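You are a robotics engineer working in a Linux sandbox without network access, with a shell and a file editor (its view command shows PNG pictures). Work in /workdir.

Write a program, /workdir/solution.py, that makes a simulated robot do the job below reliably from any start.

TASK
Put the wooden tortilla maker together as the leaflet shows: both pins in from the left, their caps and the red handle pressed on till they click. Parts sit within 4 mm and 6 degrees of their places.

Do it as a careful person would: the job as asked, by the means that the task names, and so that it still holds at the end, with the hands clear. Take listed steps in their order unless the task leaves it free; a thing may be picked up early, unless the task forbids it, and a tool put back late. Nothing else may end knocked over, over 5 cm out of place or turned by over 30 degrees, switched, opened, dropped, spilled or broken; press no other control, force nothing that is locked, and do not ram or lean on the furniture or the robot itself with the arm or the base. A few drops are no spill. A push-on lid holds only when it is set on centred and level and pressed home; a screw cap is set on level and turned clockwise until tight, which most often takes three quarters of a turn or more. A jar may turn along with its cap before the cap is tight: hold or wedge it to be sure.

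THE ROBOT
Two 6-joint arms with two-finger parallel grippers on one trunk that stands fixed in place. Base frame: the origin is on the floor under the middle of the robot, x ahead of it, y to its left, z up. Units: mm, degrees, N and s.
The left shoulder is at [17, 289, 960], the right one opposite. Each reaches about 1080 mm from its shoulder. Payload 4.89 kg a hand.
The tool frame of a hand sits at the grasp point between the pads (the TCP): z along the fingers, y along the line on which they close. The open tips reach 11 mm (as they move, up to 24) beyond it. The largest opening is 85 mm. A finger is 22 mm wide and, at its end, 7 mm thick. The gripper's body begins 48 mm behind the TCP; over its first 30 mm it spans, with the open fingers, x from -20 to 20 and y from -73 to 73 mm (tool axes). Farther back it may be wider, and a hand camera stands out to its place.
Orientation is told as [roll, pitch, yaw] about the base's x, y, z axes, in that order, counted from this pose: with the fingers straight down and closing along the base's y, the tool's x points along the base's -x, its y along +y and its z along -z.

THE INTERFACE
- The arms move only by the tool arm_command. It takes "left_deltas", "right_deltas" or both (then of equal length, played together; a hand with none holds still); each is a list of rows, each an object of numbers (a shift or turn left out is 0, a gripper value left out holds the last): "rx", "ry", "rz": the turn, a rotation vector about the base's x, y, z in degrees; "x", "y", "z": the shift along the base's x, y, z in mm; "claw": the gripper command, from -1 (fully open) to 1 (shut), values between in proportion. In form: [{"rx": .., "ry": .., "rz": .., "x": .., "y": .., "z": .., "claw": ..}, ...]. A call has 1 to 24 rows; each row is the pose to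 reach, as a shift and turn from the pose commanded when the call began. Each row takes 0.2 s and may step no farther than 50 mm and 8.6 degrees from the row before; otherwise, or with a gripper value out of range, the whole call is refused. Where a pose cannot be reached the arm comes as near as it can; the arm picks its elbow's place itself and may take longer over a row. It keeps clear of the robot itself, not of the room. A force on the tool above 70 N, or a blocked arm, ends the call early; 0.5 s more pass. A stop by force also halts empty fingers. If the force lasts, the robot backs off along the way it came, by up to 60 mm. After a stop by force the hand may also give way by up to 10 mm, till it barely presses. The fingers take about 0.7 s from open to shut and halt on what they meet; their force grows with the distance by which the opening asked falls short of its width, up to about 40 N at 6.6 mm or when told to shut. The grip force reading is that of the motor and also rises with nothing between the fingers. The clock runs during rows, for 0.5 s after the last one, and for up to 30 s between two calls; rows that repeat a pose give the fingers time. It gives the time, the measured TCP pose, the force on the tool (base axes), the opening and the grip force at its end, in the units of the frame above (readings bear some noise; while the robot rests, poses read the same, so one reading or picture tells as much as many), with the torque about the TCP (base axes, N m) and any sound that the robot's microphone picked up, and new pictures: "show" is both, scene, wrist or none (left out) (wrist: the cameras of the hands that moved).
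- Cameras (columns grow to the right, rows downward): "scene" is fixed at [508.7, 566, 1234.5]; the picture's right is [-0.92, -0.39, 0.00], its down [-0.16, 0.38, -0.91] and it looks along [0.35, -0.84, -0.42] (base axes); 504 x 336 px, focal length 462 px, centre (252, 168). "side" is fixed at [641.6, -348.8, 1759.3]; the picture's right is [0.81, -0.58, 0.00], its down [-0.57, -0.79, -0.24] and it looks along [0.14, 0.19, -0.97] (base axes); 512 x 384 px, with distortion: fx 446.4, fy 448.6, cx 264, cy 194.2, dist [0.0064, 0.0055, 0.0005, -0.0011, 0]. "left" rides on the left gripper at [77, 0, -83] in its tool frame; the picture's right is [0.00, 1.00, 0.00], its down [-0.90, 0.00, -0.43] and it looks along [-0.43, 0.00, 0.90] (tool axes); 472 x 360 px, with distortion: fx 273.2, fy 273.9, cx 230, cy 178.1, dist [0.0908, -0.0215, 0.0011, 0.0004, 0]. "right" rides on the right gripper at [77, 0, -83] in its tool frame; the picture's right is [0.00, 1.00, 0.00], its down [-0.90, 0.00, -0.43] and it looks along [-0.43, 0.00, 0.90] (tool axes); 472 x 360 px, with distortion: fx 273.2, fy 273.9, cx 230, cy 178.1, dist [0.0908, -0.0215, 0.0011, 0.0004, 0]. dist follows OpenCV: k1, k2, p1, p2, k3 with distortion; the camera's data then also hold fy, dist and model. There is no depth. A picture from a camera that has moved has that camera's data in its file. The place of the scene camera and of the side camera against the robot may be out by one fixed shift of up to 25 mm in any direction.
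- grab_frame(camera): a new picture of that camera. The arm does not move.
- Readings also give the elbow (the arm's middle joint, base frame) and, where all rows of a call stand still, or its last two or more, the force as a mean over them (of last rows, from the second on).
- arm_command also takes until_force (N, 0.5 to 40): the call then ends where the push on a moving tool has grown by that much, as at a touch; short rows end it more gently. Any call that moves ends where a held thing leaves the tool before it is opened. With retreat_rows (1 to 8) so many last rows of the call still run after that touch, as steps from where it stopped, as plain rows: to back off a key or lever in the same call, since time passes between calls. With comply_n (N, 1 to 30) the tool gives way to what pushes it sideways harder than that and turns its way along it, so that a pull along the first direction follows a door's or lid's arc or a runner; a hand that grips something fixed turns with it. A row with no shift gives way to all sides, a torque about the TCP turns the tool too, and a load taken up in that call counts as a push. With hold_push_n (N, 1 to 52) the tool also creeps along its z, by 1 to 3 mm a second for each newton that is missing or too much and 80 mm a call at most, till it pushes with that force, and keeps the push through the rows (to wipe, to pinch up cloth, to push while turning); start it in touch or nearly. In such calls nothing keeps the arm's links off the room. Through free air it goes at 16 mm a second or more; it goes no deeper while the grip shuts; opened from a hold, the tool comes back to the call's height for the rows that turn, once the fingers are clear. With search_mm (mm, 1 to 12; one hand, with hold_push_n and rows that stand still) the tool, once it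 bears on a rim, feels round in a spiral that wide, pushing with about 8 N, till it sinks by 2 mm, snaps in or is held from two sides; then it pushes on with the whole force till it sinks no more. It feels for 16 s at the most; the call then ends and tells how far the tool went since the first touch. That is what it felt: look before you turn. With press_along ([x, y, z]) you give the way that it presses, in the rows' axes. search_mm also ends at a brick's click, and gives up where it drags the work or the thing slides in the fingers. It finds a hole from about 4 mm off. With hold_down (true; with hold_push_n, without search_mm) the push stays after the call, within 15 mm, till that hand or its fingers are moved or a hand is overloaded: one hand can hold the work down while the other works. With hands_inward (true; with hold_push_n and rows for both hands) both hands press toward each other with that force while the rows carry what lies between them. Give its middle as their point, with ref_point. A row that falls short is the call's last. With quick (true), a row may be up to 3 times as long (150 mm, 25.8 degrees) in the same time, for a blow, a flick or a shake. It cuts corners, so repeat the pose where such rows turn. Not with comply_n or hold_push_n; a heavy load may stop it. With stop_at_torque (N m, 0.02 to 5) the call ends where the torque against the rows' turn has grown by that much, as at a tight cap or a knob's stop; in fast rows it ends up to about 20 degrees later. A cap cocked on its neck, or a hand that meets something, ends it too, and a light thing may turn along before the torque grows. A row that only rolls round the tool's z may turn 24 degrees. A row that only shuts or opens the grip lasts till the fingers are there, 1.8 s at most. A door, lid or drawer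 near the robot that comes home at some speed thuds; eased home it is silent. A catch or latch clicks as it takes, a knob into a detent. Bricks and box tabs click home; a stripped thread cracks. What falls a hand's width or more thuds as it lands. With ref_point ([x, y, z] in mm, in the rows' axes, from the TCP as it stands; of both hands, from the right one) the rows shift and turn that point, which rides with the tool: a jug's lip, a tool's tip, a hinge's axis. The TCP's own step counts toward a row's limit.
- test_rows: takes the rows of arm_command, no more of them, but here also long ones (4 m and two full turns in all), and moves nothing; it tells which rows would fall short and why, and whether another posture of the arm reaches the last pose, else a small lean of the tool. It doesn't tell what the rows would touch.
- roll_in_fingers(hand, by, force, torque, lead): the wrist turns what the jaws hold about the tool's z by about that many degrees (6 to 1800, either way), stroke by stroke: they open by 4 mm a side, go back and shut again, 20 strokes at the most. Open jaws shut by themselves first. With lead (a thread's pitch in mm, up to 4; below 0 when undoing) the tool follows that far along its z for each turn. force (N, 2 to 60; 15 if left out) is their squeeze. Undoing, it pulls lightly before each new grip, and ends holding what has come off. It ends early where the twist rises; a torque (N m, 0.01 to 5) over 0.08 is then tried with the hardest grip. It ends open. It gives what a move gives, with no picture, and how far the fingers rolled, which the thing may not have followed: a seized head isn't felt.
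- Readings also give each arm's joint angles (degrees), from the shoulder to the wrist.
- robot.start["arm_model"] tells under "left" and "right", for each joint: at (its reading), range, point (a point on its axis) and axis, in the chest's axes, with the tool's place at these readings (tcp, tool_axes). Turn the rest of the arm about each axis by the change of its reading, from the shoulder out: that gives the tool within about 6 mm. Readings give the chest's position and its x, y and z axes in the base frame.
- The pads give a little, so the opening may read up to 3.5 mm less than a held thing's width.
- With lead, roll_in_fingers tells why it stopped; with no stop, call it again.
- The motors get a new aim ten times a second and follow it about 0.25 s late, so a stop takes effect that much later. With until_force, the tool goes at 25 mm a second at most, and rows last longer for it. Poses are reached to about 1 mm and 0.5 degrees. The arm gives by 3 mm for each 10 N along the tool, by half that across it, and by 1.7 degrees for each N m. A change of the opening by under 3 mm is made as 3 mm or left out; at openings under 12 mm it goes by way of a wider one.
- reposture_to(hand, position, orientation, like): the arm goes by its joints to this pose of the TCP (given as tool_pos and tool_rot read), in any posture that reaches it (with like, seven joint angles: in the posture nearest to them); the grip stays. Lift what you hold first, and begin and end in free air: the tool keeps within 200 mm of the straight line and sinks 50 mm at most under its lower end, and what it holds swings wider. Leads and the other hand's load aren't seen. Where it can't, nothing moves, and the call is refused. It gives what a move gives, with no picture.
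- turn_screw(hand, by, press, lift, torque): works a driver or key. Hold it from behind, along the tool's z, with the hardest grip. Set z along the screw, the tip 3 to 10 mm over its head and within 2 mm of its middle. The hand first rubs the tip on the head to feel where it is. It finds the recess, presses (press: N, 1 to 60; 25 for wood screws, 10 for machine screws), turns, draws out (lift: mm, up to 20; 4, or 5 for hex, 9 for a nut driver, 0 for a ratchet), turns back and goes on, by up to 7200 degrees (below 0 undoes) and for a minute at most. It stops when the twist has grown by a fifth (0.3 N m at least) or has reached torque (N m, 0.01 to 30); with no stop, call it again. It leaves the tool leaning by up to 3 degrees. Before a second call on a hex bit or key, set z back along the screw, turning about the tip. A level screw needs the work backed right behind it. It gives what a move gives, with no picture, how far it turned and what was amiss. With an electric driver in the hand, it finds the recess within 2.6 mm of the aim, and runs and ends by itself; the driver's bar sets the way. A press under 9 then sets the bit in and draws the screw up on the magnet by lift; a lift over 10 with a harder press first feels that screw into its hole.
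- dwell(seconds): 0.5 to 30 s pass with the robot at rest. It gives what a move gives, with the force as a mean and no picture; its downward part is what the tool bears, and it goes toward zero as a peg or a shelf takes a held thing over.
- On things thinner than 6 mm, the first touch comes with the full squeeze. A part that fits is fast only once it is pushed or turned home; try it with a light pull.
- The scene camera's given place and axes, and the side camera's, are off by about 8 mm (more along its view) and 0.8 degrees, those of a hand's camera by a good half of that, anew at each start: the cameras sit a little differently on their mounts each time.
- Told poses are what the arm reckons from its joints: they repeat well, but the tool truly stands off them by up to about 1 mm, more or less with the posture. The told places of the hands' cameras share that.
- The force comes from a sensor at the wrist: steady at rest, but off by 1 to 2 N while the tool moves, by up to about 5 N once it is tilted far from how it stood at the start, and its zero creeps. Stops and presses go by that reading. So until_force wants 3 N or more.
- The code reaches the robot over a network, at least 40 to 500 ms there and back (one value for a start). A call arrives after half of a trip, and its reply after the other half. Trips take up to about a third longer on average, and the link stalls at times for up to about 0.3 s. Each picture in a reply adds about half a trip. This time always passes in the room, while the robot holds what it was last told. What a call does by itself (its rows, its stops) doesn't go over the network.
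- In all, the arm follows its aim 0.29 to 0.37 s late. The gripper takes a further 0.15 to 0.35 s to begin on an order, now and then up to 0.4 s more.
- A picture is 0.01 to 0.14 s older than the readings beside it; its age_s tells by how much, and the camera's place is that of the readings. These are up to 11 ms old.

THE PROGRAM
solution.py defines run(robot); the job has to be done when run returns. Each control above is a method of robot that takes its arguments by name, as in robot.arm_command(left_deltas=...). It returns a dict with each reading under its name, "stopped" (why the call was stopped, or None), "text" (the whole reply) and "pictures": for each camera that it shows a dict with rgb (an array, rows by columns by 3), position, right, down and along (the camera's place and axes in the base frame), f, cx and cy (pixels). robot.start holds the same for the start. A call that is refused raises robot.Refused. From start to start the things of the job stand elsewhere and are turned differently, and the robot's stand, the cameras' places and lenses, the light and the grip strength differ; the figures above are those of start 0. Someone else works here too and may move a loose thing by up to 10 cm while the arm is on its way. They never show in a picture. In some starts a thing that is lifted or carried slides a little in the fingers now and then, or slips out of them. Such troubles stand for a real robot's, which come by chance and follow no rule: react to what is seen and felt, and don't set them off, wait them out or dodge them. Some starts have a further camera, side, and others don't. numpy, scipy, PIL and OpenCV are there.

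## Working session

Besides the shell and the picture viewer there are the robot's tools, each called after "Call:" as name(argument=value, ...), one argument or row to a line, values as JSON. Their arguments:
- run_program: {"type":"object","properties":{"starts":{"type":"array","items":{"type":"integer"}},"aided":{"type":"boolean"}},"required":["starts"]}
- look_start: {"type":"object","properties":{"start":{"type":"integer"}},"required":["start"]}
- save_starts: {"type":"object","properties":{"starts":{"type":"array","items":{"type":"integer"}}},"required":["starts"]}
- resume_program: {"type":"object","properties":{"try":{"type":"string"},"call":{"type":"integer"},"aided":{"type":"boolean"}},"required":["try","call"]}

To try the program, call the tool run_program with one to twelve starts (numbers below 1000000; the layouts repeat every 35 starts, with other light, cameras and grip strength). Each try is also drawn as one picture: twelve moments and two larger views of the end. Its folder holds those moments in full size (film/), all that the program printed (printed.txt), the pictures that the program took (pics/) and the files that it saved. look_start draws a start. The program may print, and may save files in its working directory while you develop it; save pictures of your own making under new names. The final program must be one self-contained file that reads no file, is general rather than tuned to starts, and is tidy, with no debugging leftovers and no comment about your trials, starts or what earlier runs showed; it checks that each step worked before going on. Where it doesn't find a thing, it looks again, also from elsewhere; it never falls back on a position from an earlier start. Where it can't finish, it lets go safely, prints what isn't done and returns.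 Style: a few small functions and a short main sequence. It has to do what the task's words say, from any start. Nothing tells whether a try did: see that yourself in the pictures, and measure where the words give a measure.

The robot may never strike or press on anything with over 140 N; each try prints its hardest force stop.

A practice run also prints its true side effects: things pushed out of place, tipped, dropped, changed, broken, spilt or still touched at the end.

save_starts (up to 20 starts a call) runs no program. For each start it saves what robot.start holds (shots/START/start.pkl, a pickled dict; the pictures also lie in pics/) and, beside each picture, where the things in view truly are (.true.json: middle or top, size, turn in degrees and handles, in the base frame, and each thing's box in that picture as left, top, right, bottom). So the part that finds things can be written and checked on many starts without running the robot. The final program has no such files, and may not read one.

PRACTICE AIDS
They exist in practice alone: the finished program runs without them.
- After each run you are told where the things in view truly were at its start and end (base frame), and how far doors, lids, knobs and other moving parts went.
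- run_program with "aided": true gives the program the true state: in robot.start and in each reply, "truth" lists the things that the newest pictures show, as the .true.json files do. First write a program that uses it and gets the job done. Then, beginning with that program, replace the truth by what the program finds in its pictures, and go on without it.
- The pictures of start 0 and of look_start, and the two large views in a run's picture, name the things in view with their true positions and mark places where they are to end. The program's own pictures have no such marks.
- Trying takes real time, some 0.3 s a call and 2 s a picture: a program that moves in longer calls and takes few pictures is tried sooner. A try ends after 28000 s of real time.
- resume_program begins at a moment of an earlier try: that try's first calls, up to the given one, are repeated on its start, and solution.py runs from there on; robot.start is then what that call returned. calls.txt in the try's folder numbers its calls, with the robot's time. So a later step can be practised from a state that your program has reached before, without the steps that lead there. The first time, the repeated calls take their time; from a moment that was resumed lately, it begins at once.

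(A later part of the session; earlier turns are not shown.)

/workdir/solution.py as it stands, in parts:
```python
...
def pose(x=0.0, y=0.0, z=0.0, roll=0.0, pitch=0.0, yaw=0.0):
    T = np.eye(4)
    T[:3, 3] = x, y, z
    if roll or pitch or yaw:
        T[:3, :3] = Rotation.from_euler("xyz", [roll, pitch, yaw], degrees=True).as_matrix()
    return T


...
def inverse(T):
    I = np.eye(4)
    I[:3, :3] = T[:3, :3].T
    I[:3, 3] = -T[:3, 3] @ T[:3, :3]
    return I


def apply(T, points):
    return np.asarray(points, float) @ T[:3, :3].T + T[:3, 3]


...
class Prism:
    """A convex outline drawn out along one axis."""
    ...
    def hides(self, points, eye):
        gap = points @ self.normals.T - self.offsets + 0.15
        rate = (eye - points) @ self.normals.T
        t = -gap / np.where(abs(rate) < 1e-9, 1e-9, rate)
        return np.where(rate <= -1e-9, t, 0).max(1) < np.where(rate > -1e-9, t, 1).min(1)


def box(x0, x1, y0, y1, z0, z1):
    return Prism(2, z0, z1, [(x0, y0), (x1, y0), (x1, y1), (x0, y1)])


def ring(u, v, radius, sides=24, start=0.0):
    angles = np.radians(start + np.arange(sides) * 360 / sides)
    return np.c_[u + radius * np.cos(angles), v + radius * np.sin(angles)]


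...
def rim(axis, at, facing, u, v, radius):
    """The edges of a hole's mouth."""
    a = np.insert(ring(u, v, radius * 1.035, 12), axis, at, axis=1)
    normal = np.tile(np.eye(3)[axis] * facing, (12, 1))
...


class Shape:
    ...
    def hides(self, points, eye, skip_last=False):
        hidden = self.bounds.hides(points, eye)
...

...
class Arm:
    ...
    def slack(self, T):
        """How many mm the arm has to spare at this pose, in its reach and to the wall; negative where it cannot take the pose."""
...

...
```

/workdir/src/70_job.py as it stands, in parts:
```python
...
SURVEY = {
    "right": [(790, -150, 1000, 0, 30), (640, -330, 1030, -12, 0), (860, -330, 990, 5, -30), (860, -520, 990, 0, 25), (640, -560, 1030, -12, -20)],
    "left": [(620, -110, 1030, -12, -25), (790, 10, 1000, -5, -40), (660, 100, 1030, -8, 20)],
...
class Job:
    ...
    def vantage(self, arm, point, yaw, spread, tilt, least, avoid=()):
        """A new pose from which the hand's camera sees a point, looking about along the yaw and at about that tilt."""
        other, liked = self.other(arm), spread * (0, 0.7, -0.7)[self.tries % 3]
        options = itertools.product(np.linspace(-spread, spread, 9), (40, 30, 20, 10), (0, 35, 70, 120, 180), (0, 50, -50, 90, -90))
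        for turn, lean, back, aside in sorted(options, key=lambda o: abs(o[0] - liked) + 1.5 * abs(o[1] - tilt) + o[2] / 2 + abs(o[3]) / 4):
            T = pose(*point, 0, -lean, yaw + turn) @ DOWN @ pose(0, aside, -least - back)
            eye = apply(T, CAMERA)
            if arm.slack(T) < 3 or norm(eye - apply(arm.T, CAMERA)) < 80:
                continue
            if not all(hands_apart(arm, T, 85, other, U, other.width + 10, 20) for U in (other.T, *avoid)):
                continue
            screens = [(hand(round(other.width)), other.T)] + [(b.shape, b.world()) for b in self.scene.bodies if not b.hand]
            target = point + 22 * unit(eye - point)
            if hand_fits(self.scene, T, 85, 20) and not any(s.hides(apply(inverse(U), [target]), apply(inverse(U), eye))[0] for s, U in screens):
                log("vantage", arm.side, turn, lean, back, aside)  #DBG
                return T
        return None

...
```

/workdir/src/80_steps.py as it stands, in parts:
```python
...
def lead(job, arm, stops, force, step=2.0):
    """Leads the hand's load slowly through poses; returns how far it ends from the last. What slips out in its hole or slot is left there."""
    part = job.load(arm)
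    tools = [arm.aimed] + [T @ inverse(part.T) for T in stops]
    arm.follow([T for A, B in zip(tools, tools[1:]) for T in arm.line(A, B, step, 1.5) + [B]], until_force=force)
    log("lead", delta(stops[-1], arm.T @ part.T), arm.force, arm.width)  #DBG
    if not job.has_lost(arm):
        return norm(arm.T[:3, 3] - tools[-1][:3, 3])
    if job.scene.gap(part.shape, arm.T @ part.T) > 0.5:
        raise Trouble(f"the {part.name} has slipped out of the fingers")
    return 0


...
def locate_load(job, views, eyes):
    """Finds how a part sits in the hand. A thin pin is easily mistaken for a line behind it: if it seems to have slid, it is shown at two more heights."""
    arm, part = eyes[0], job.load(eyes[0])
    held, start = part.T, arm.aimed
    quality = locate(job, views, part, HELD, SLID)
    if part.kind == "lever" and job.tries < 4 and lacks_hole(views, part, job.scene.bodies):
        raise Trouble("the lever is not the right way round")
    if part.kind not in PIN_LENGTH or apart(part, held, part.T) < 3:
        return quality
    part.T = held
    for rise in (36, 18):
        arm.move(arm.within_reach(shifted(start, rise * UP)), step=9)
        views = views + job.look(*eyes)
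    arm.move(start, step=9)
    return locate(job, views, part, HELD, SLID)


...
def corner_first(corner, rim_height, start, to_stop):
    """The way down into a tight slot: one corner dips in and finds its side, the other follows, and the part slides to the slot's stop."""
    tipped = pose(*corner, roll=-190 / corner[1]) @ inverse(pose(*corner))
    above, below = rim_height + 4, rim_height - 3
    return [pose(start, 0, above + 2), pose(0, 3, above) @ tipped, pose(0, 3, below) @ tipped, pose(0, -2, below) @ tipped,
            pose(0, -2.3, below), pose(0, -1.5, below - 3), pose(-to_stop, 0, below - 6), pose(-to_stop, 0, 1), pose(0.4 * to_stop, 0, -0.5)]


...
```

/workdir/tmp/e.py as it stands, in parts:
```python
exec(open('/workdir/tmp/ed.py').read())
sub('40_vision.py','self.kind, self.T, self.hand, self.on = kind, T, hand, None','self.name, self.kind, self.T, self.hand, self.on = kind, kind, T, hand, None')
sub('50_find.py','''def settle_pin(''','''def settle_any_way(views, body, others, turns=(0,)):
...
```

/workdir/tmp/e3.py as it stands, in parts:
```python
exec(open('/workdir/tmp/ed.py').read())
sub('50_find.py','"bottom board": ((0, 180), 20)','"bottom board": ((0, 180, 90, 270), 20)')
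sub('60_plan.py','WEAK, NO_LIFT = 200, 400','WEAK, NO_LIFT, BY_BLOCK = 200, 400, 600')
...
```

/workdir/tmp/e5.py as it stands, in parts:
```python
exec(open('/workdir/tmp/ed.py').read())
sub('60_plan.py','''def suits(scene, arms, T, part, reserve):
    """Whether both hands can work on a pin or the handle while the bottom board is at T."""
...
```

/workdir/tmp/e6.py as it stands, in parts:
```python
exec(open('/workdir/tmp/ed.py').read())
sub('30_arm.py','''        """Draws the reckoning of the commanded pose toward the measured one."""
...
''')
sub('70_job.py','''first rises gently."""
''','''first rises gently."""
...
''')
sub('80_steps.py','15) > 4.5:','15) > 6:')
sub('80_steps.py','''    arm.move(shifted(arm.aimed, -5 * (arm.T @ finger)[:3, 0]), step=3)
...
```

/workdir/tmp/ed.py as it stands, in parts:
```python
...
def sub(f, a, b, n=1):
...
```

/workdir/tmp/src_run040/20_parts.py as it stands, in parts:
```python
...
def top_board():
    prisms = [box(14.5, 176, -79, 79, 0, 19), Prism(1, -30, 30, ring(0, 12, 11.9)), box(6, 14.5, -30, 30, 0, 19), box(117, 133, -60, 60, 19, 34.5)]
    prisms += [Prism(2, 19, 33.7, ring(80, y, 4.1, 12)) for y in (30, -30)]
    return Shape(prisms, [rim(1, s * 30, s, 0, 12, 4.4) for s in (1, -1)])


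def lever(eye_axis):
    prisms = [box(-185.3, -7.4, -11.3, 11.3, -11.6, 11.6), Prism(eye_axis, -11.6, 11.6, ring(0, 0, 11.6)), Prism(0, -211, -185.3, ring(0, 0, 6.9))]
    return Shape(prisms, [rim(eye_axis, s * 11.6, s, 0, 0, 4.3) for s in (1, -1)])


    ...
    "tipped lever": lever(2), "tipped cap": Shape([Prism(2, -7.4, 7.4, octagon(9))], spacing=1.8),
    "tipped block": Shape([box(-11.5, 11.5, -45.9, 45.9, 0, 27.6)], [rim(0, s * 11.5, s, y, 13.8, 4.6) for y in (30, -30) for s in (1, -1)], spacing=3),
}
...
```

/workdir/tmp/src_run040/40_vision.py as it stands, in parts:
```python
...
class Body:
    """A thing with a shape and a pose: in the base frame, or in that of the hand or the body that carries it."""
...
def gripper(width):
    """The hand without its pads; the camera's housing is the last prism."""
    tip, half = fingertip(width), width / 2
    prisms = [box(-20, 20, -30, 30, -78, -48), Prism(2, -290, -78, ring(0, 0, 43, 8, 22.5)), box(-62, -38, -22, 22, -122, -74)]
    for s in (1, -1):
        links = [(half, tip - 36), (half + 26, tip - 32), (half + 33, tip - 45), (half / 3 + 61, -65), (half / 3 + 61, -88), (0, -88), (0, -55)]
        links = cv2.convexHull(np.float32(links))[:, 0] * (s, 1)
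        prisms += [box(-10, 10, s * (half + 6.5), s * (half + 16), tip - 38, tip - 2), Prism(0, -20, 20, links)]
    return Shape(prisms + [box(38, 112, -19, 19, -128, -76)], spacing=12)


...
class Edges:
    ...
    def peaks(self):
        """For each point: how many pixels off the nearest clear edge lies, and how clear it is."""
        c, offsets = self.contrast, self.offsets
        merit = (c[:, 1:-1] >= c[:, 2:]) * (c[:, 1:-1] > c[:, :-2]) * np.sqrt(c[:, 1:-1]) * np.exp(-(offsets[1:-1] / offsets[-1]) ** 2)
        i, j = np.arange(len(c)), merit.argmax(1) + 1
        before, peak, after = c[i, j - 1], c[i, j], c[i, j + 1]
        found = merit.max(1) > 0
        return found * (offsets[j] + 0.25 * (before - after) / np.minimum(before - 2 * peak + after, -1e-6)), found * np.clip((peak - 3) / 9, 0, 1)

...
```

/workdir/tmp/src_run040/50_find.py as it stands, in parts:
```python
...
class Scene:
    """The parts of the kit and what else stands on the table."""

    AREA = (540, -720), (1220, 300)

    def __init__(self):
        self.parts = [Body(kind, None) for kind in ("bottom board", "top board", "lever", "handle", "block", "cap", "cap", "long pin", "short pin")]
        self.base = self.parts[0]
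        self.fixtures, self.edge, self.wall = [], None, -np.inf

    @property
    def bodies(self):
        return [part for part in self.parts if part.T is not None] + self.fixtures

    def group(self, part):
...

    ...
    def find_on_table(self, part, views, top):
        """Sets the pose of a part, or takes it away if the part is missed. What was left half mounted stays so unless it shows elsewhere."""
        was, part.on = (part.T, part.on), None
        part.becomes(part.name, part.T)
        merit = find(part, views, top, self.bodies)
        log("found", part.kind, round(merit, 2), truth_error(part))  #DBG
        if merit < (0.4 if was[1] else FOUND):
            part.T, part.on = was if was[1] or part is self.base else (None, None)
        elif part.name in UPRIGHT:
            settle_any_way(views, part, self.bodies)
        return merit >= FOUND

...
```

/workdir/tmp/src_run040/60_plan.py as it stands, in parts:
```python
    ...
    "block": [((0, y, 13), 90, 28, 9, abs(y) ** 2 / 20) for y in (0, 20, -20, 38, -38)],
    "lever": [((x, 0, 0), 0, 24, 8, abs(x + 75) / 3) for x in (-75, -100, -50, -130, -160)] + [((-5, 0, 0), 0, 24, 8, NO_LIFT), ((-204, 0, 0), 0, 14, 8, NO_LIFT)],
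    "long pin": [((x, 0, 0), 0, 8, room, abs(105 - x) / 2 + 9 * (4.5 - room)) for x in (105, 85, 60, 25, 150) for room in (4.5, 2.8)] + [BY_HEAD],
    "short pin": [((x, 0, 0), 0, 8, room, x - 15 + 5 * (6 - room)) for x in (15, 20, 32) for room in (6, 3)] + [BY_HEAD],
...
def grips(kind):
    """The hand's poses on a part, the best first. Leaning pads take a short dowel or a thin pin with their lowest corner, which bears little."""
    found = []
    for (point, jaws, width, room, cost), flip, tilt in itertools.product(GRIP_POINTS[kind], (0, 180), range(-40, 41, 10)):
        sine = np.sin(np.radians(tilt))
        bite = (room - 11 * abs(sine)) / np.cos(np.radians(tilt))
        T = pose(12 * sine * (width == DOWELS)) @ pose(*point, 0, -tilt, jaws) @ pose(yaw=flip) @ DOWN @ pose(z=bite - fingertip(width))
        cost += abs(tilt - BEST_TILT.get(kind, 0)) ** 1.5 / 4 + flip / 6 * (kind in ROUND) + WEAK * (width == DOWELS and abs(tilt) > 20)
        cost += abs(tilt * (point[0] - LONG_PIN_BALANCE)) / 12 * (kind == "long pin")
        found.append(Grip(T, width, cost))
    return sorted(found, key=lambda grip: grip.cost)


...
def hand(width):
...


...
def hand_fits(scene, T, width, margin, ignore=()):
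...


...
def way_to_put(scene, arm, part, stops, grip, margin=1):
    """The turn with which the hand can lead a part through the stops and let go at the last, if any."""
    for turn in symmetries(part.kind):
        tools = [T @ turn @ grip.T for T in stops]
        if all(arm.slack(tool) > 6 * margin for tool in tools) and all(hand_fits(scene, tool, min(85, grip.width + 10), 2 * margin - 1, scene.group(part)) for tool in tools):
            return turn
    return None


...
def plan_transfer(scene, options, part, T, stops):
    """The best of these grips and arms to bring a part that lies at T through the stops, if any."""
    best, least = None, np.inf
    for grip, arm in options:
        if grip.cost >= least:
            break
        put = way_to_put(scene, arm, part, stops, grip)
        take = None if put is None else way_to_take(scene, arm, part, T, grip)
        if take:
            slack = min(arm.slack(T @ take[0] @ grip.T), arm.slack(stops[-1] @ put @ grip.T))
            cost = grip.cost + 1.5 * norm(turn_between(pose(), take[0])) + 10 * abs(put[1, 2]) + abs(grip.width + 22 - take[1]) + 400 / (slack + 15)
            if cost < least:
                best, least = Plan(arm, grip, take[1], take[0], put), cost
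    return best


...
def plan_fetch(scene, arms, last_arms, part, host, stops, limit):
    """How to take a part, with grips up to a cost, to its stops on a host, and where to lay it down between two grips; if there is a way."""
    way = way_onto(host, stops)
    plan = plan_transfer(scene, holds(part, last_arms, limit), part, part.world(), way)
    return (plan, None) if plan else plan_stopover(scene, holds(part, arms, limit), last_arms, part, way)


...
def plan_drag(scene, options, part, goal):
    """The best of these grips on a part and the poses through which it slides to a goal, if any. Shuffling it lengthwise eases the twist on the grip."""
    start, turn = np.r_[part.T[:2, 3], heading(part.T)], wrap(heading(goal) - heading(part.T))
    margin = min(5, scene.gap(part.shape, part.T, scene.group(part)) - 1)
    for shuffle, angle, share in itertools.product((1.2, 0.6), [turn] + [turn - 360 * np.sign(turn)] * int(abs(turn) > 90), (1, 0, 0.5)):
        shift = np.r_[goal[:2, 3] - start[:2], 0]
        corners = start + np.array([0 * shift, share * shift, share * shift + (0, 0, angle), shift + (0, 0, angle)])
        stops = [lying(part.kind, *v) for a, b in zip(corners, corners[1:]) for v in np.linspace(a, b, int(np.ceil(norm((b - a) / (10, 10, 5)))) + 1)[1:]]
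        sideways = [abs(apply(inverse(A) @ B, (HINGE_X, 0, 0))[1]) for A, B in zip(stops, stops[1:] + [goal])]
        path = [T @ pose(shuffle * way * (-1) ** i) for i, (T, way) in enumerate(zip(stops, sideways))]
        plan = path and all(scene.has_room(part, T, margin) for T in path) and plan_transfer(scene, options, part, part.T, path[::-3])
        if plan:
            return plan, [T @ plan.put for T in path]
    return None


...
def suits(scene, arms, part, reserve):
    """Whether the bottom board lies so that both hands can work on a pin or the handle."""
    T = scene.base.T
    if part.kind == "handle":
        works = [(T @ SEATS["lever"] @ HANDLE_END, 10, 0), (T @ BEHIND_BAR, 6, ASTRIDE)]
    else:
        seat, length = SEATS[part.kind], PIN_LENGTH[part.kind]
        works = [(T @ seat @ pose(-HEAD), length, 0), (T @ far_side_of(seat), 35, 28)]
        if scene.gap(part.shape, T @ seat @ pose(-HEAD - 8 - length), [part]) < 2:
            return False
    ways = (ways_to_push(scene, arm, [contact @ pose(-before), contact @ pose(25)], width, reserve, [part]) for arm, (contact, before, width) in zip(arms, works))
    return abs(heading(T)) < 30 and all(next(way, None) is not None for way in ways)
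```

```bash
cd /workdir && ./build.sh final && cp solution.py tmp/before_wrap.py && python3 - <<'E'
exec(open('tmp/ed.py').read())
def brk(f,a,b,ind): sub(f,a+' '+b,a+'\n'+' '*ind+b,1)
def doc(f,a,b,ind): sub(f,a+' '+b,a+'\n\n'+' '*ind+b,1)
brk('20_parts.py','box(6, 14.5, -30, 30, 0, 19),','box(117',14)
brk('20_parts.py','ring(0, 0, 11.6)),','Prism(0, -211',14)
brk('20_parts.py','0, 27.6)],','[rim(0, s * 11.5',26)
brk('40_vision.py','(half + 33, tip - 45),','(half / 3 + 61, -65)',17)
sub('40_vision.py','''        return found * (offsets[j] + 0.25 * (before - after) / np.minimum(before - 2 * peak + after, -1e-6)), found''','''        offset = offsets[j] + 0.25 * (before - after) / np.minimum(before - 2 * peak + after, -1e-6)
        return found * offset, found''',1)
sub('50_find.py','''        self.parts = [Body(kind, None) for kind in ("bottom board", "top board", "lever", "handle", "block", "cap", "cap", "long pin", "short pin")]''','''        self.parts = [Body(kind, None) for kind in self.KIT]''',1)
sub('50_find.py','''    AREA = (540, -720), (1220, 300)
''','''    AREA = (540, -720), (1220, 300)
    KIT = "bottom board", "top board", "lever", "handle", "block", "cap", "cap", "long pin", "short pin"
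''',1)
doc('50_find.py','if the part is missed.','What was left',8)
brk('60_plan.py','(-75, -100, -50, -130, -160)]','+ [((-5',4)
brk('60_plan.py','+ 9 * (4.5 - room))','for x in (105',17)
doc('60_plan.py','the best first.','Leaning pads',4)
sub('60_plan.py','''        if all(arm.slack(tool) > 6 * margin for tool in tools) and all(hand_fits(scene, tool, min(85, grip.width + 10), 2 * margin - 1, scene.group(part)) for tool in tools):
            return turn''','''        if all(arm.slack(tool) > 6 * margin for tool in tools):
            if all(hand_fits(scene, tool, min(85, grip.width + 10), 2 * margin - 1, scene.group(part)) for tool in tools):
                return turn''',1)
sub('60_plan.py',''' + 10 * abs(put[1, 2]) + abs(grip.width + 22''',''' + 10 * abs(put[1, 2])
            cost += abs(grip.width + 22''',1)
sub('60_plan.py','''How to take a part, with grips up to a cost, to its stops on a host, and where to lay it down between two grips; if there is a way.''','''How to take a part to its stops on a host with grips up to a cost, and where to lay it down on the way; if that can be done.''',1)
doc('60_plan.py','slides to a goal, if any.','Shuffling',4)
brk('60_plan.py','for a, b in zip(corners, corners[1:])','for v in np.linspace',17)
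brk('60_plan.py','width, reserve, [part])','for arm, (contact',12)
brk('70_job.py','(860, -330, 990, 5, -30),','(860, -520',14)
sub('70_job.py','''            if hand_fits(self.scene, T, 85, 20) and not any(s.hides(apply(inverse(U), [target]), apply(inverse(U), eye))[0] for s, U in screens):''','''            hidden = (shape.hides(apply(inverse(U), [target]), apply(inverse(U), eye))[0] for shape, U in screens)
            if hand_fits(self.scene, T, 85, 20) and not any(hidden):''',1)
doc('80_steps.py','how far it ends from the last.','What slips',4)
doc('80_steps.py','how a part sits in the hand.','A thin pin',4)
brk('80_steps.py','pose(0, -1.5, below - 3),','pose(-to_stop, 0, below - 6)',12)
E
./build.sh && timeout 500 bash mk2.sh 0 | tail -5 | cut -c1-200; ./build.sh final; grep -nE "DBG|log\(|snap\(|pickle|open\(|STATE|truth|checkpoint|delta\(" solution.py | grep -v "np.log"; awk 'length>140' solution.py | wc -l; python3 - <<'E'
import ast,builtins
s=open('/workdir/solution.py').read();t=ast.parse(s)
st={x.id for x in ast.walk(t) if isinstance(x,ast.Name) and isinstance(x.ctx,ast.Store)}|{x.arg for x in ast.walk(t) if isinstance(x,ast.arg)}|{x.name for x in ast.walk(t) if isinstance(x,(ast.FunctionDef,ast.ClassDef))}|{(x.asname or x.name) for x in ast.walk(t) if isinstance(x,ast.alias)}
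print('undefined',{x.id for x in ast.walk(t) if isinstance(x,ast.Name)}-st-set(dir(builtins)))
exec(s)
E
tail -52 solution.py; cp -r src tmp/src_run041; cp solution.py tmp/final_041.py
```

```text
1952 solution.py
2050 solution.py
34
1977 solution.py
0
undefined {'trouble'}
    press_till_click(job, handle, finger, backing)


def attempt(job, step, *parts):
    """Does a step; after trouble it finds out how things stand and tries again."""
    for job.tries in range(8):
        try:
            if job.tries:
                recover(job)
            return step(job, *parts)
        except (Trouble, job.robot.Refused) as trouble:
            reason = trouble
            print(f"An attempt has failed: {reason}.")
    raise Trouble(reason)


def stand_clear(job):
    """Lays down what the hands hold and takes them away from the work."""
    for action in (hands_off, free_hands, lambda job: job.rest(job.left), lambda job: job.rest(job.right)):
        try:
            action(job)
        except (Trouble, job.robot.Refused) as trouble:
            print(f"While standing clear, {trouble}.")


def leaflet(scene):
    _, top, lever, handle, block, _, _, long_pin, short_pin = scene.parts
    return [
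        ("finding the parts", Job.survey),
        ("the top board", lay_in, top),
        ("the long pin", insert_pin, long_pin),
        ("the long pin's cap", cap_pin, long_pin),
        ("the block", set_block, block, top),
        ("bringing the fork within reach", bring_within_reach, short_pin),
        ("the lever", lay_in, lever),
        ("the short pin", insert_pin, short_pin),
        ("the short pin's cap", cap_pin, short_pin),
        ("the handle", fit_handle, handle, lever),
    ]


def run(robot):
    job = Job(robot)
    steps = leaflet(job.scene)
    try:
        while steps:
            attempt(job, *steps[0][1:])
            steps.pop(0)
        print("The tortilla maker is put together.")
    except Trouble as trouble:
        print(f"Stopped because {trouble}. Not done: {', '.join(step[0] for step in steps)}.")
    stand_clear(job)
```

```bash
cd /workdir && cmp solution.py tmp/final_041.py && echo final && ls runs | tail -2
```

```text
final
040_start134
040_start135
```

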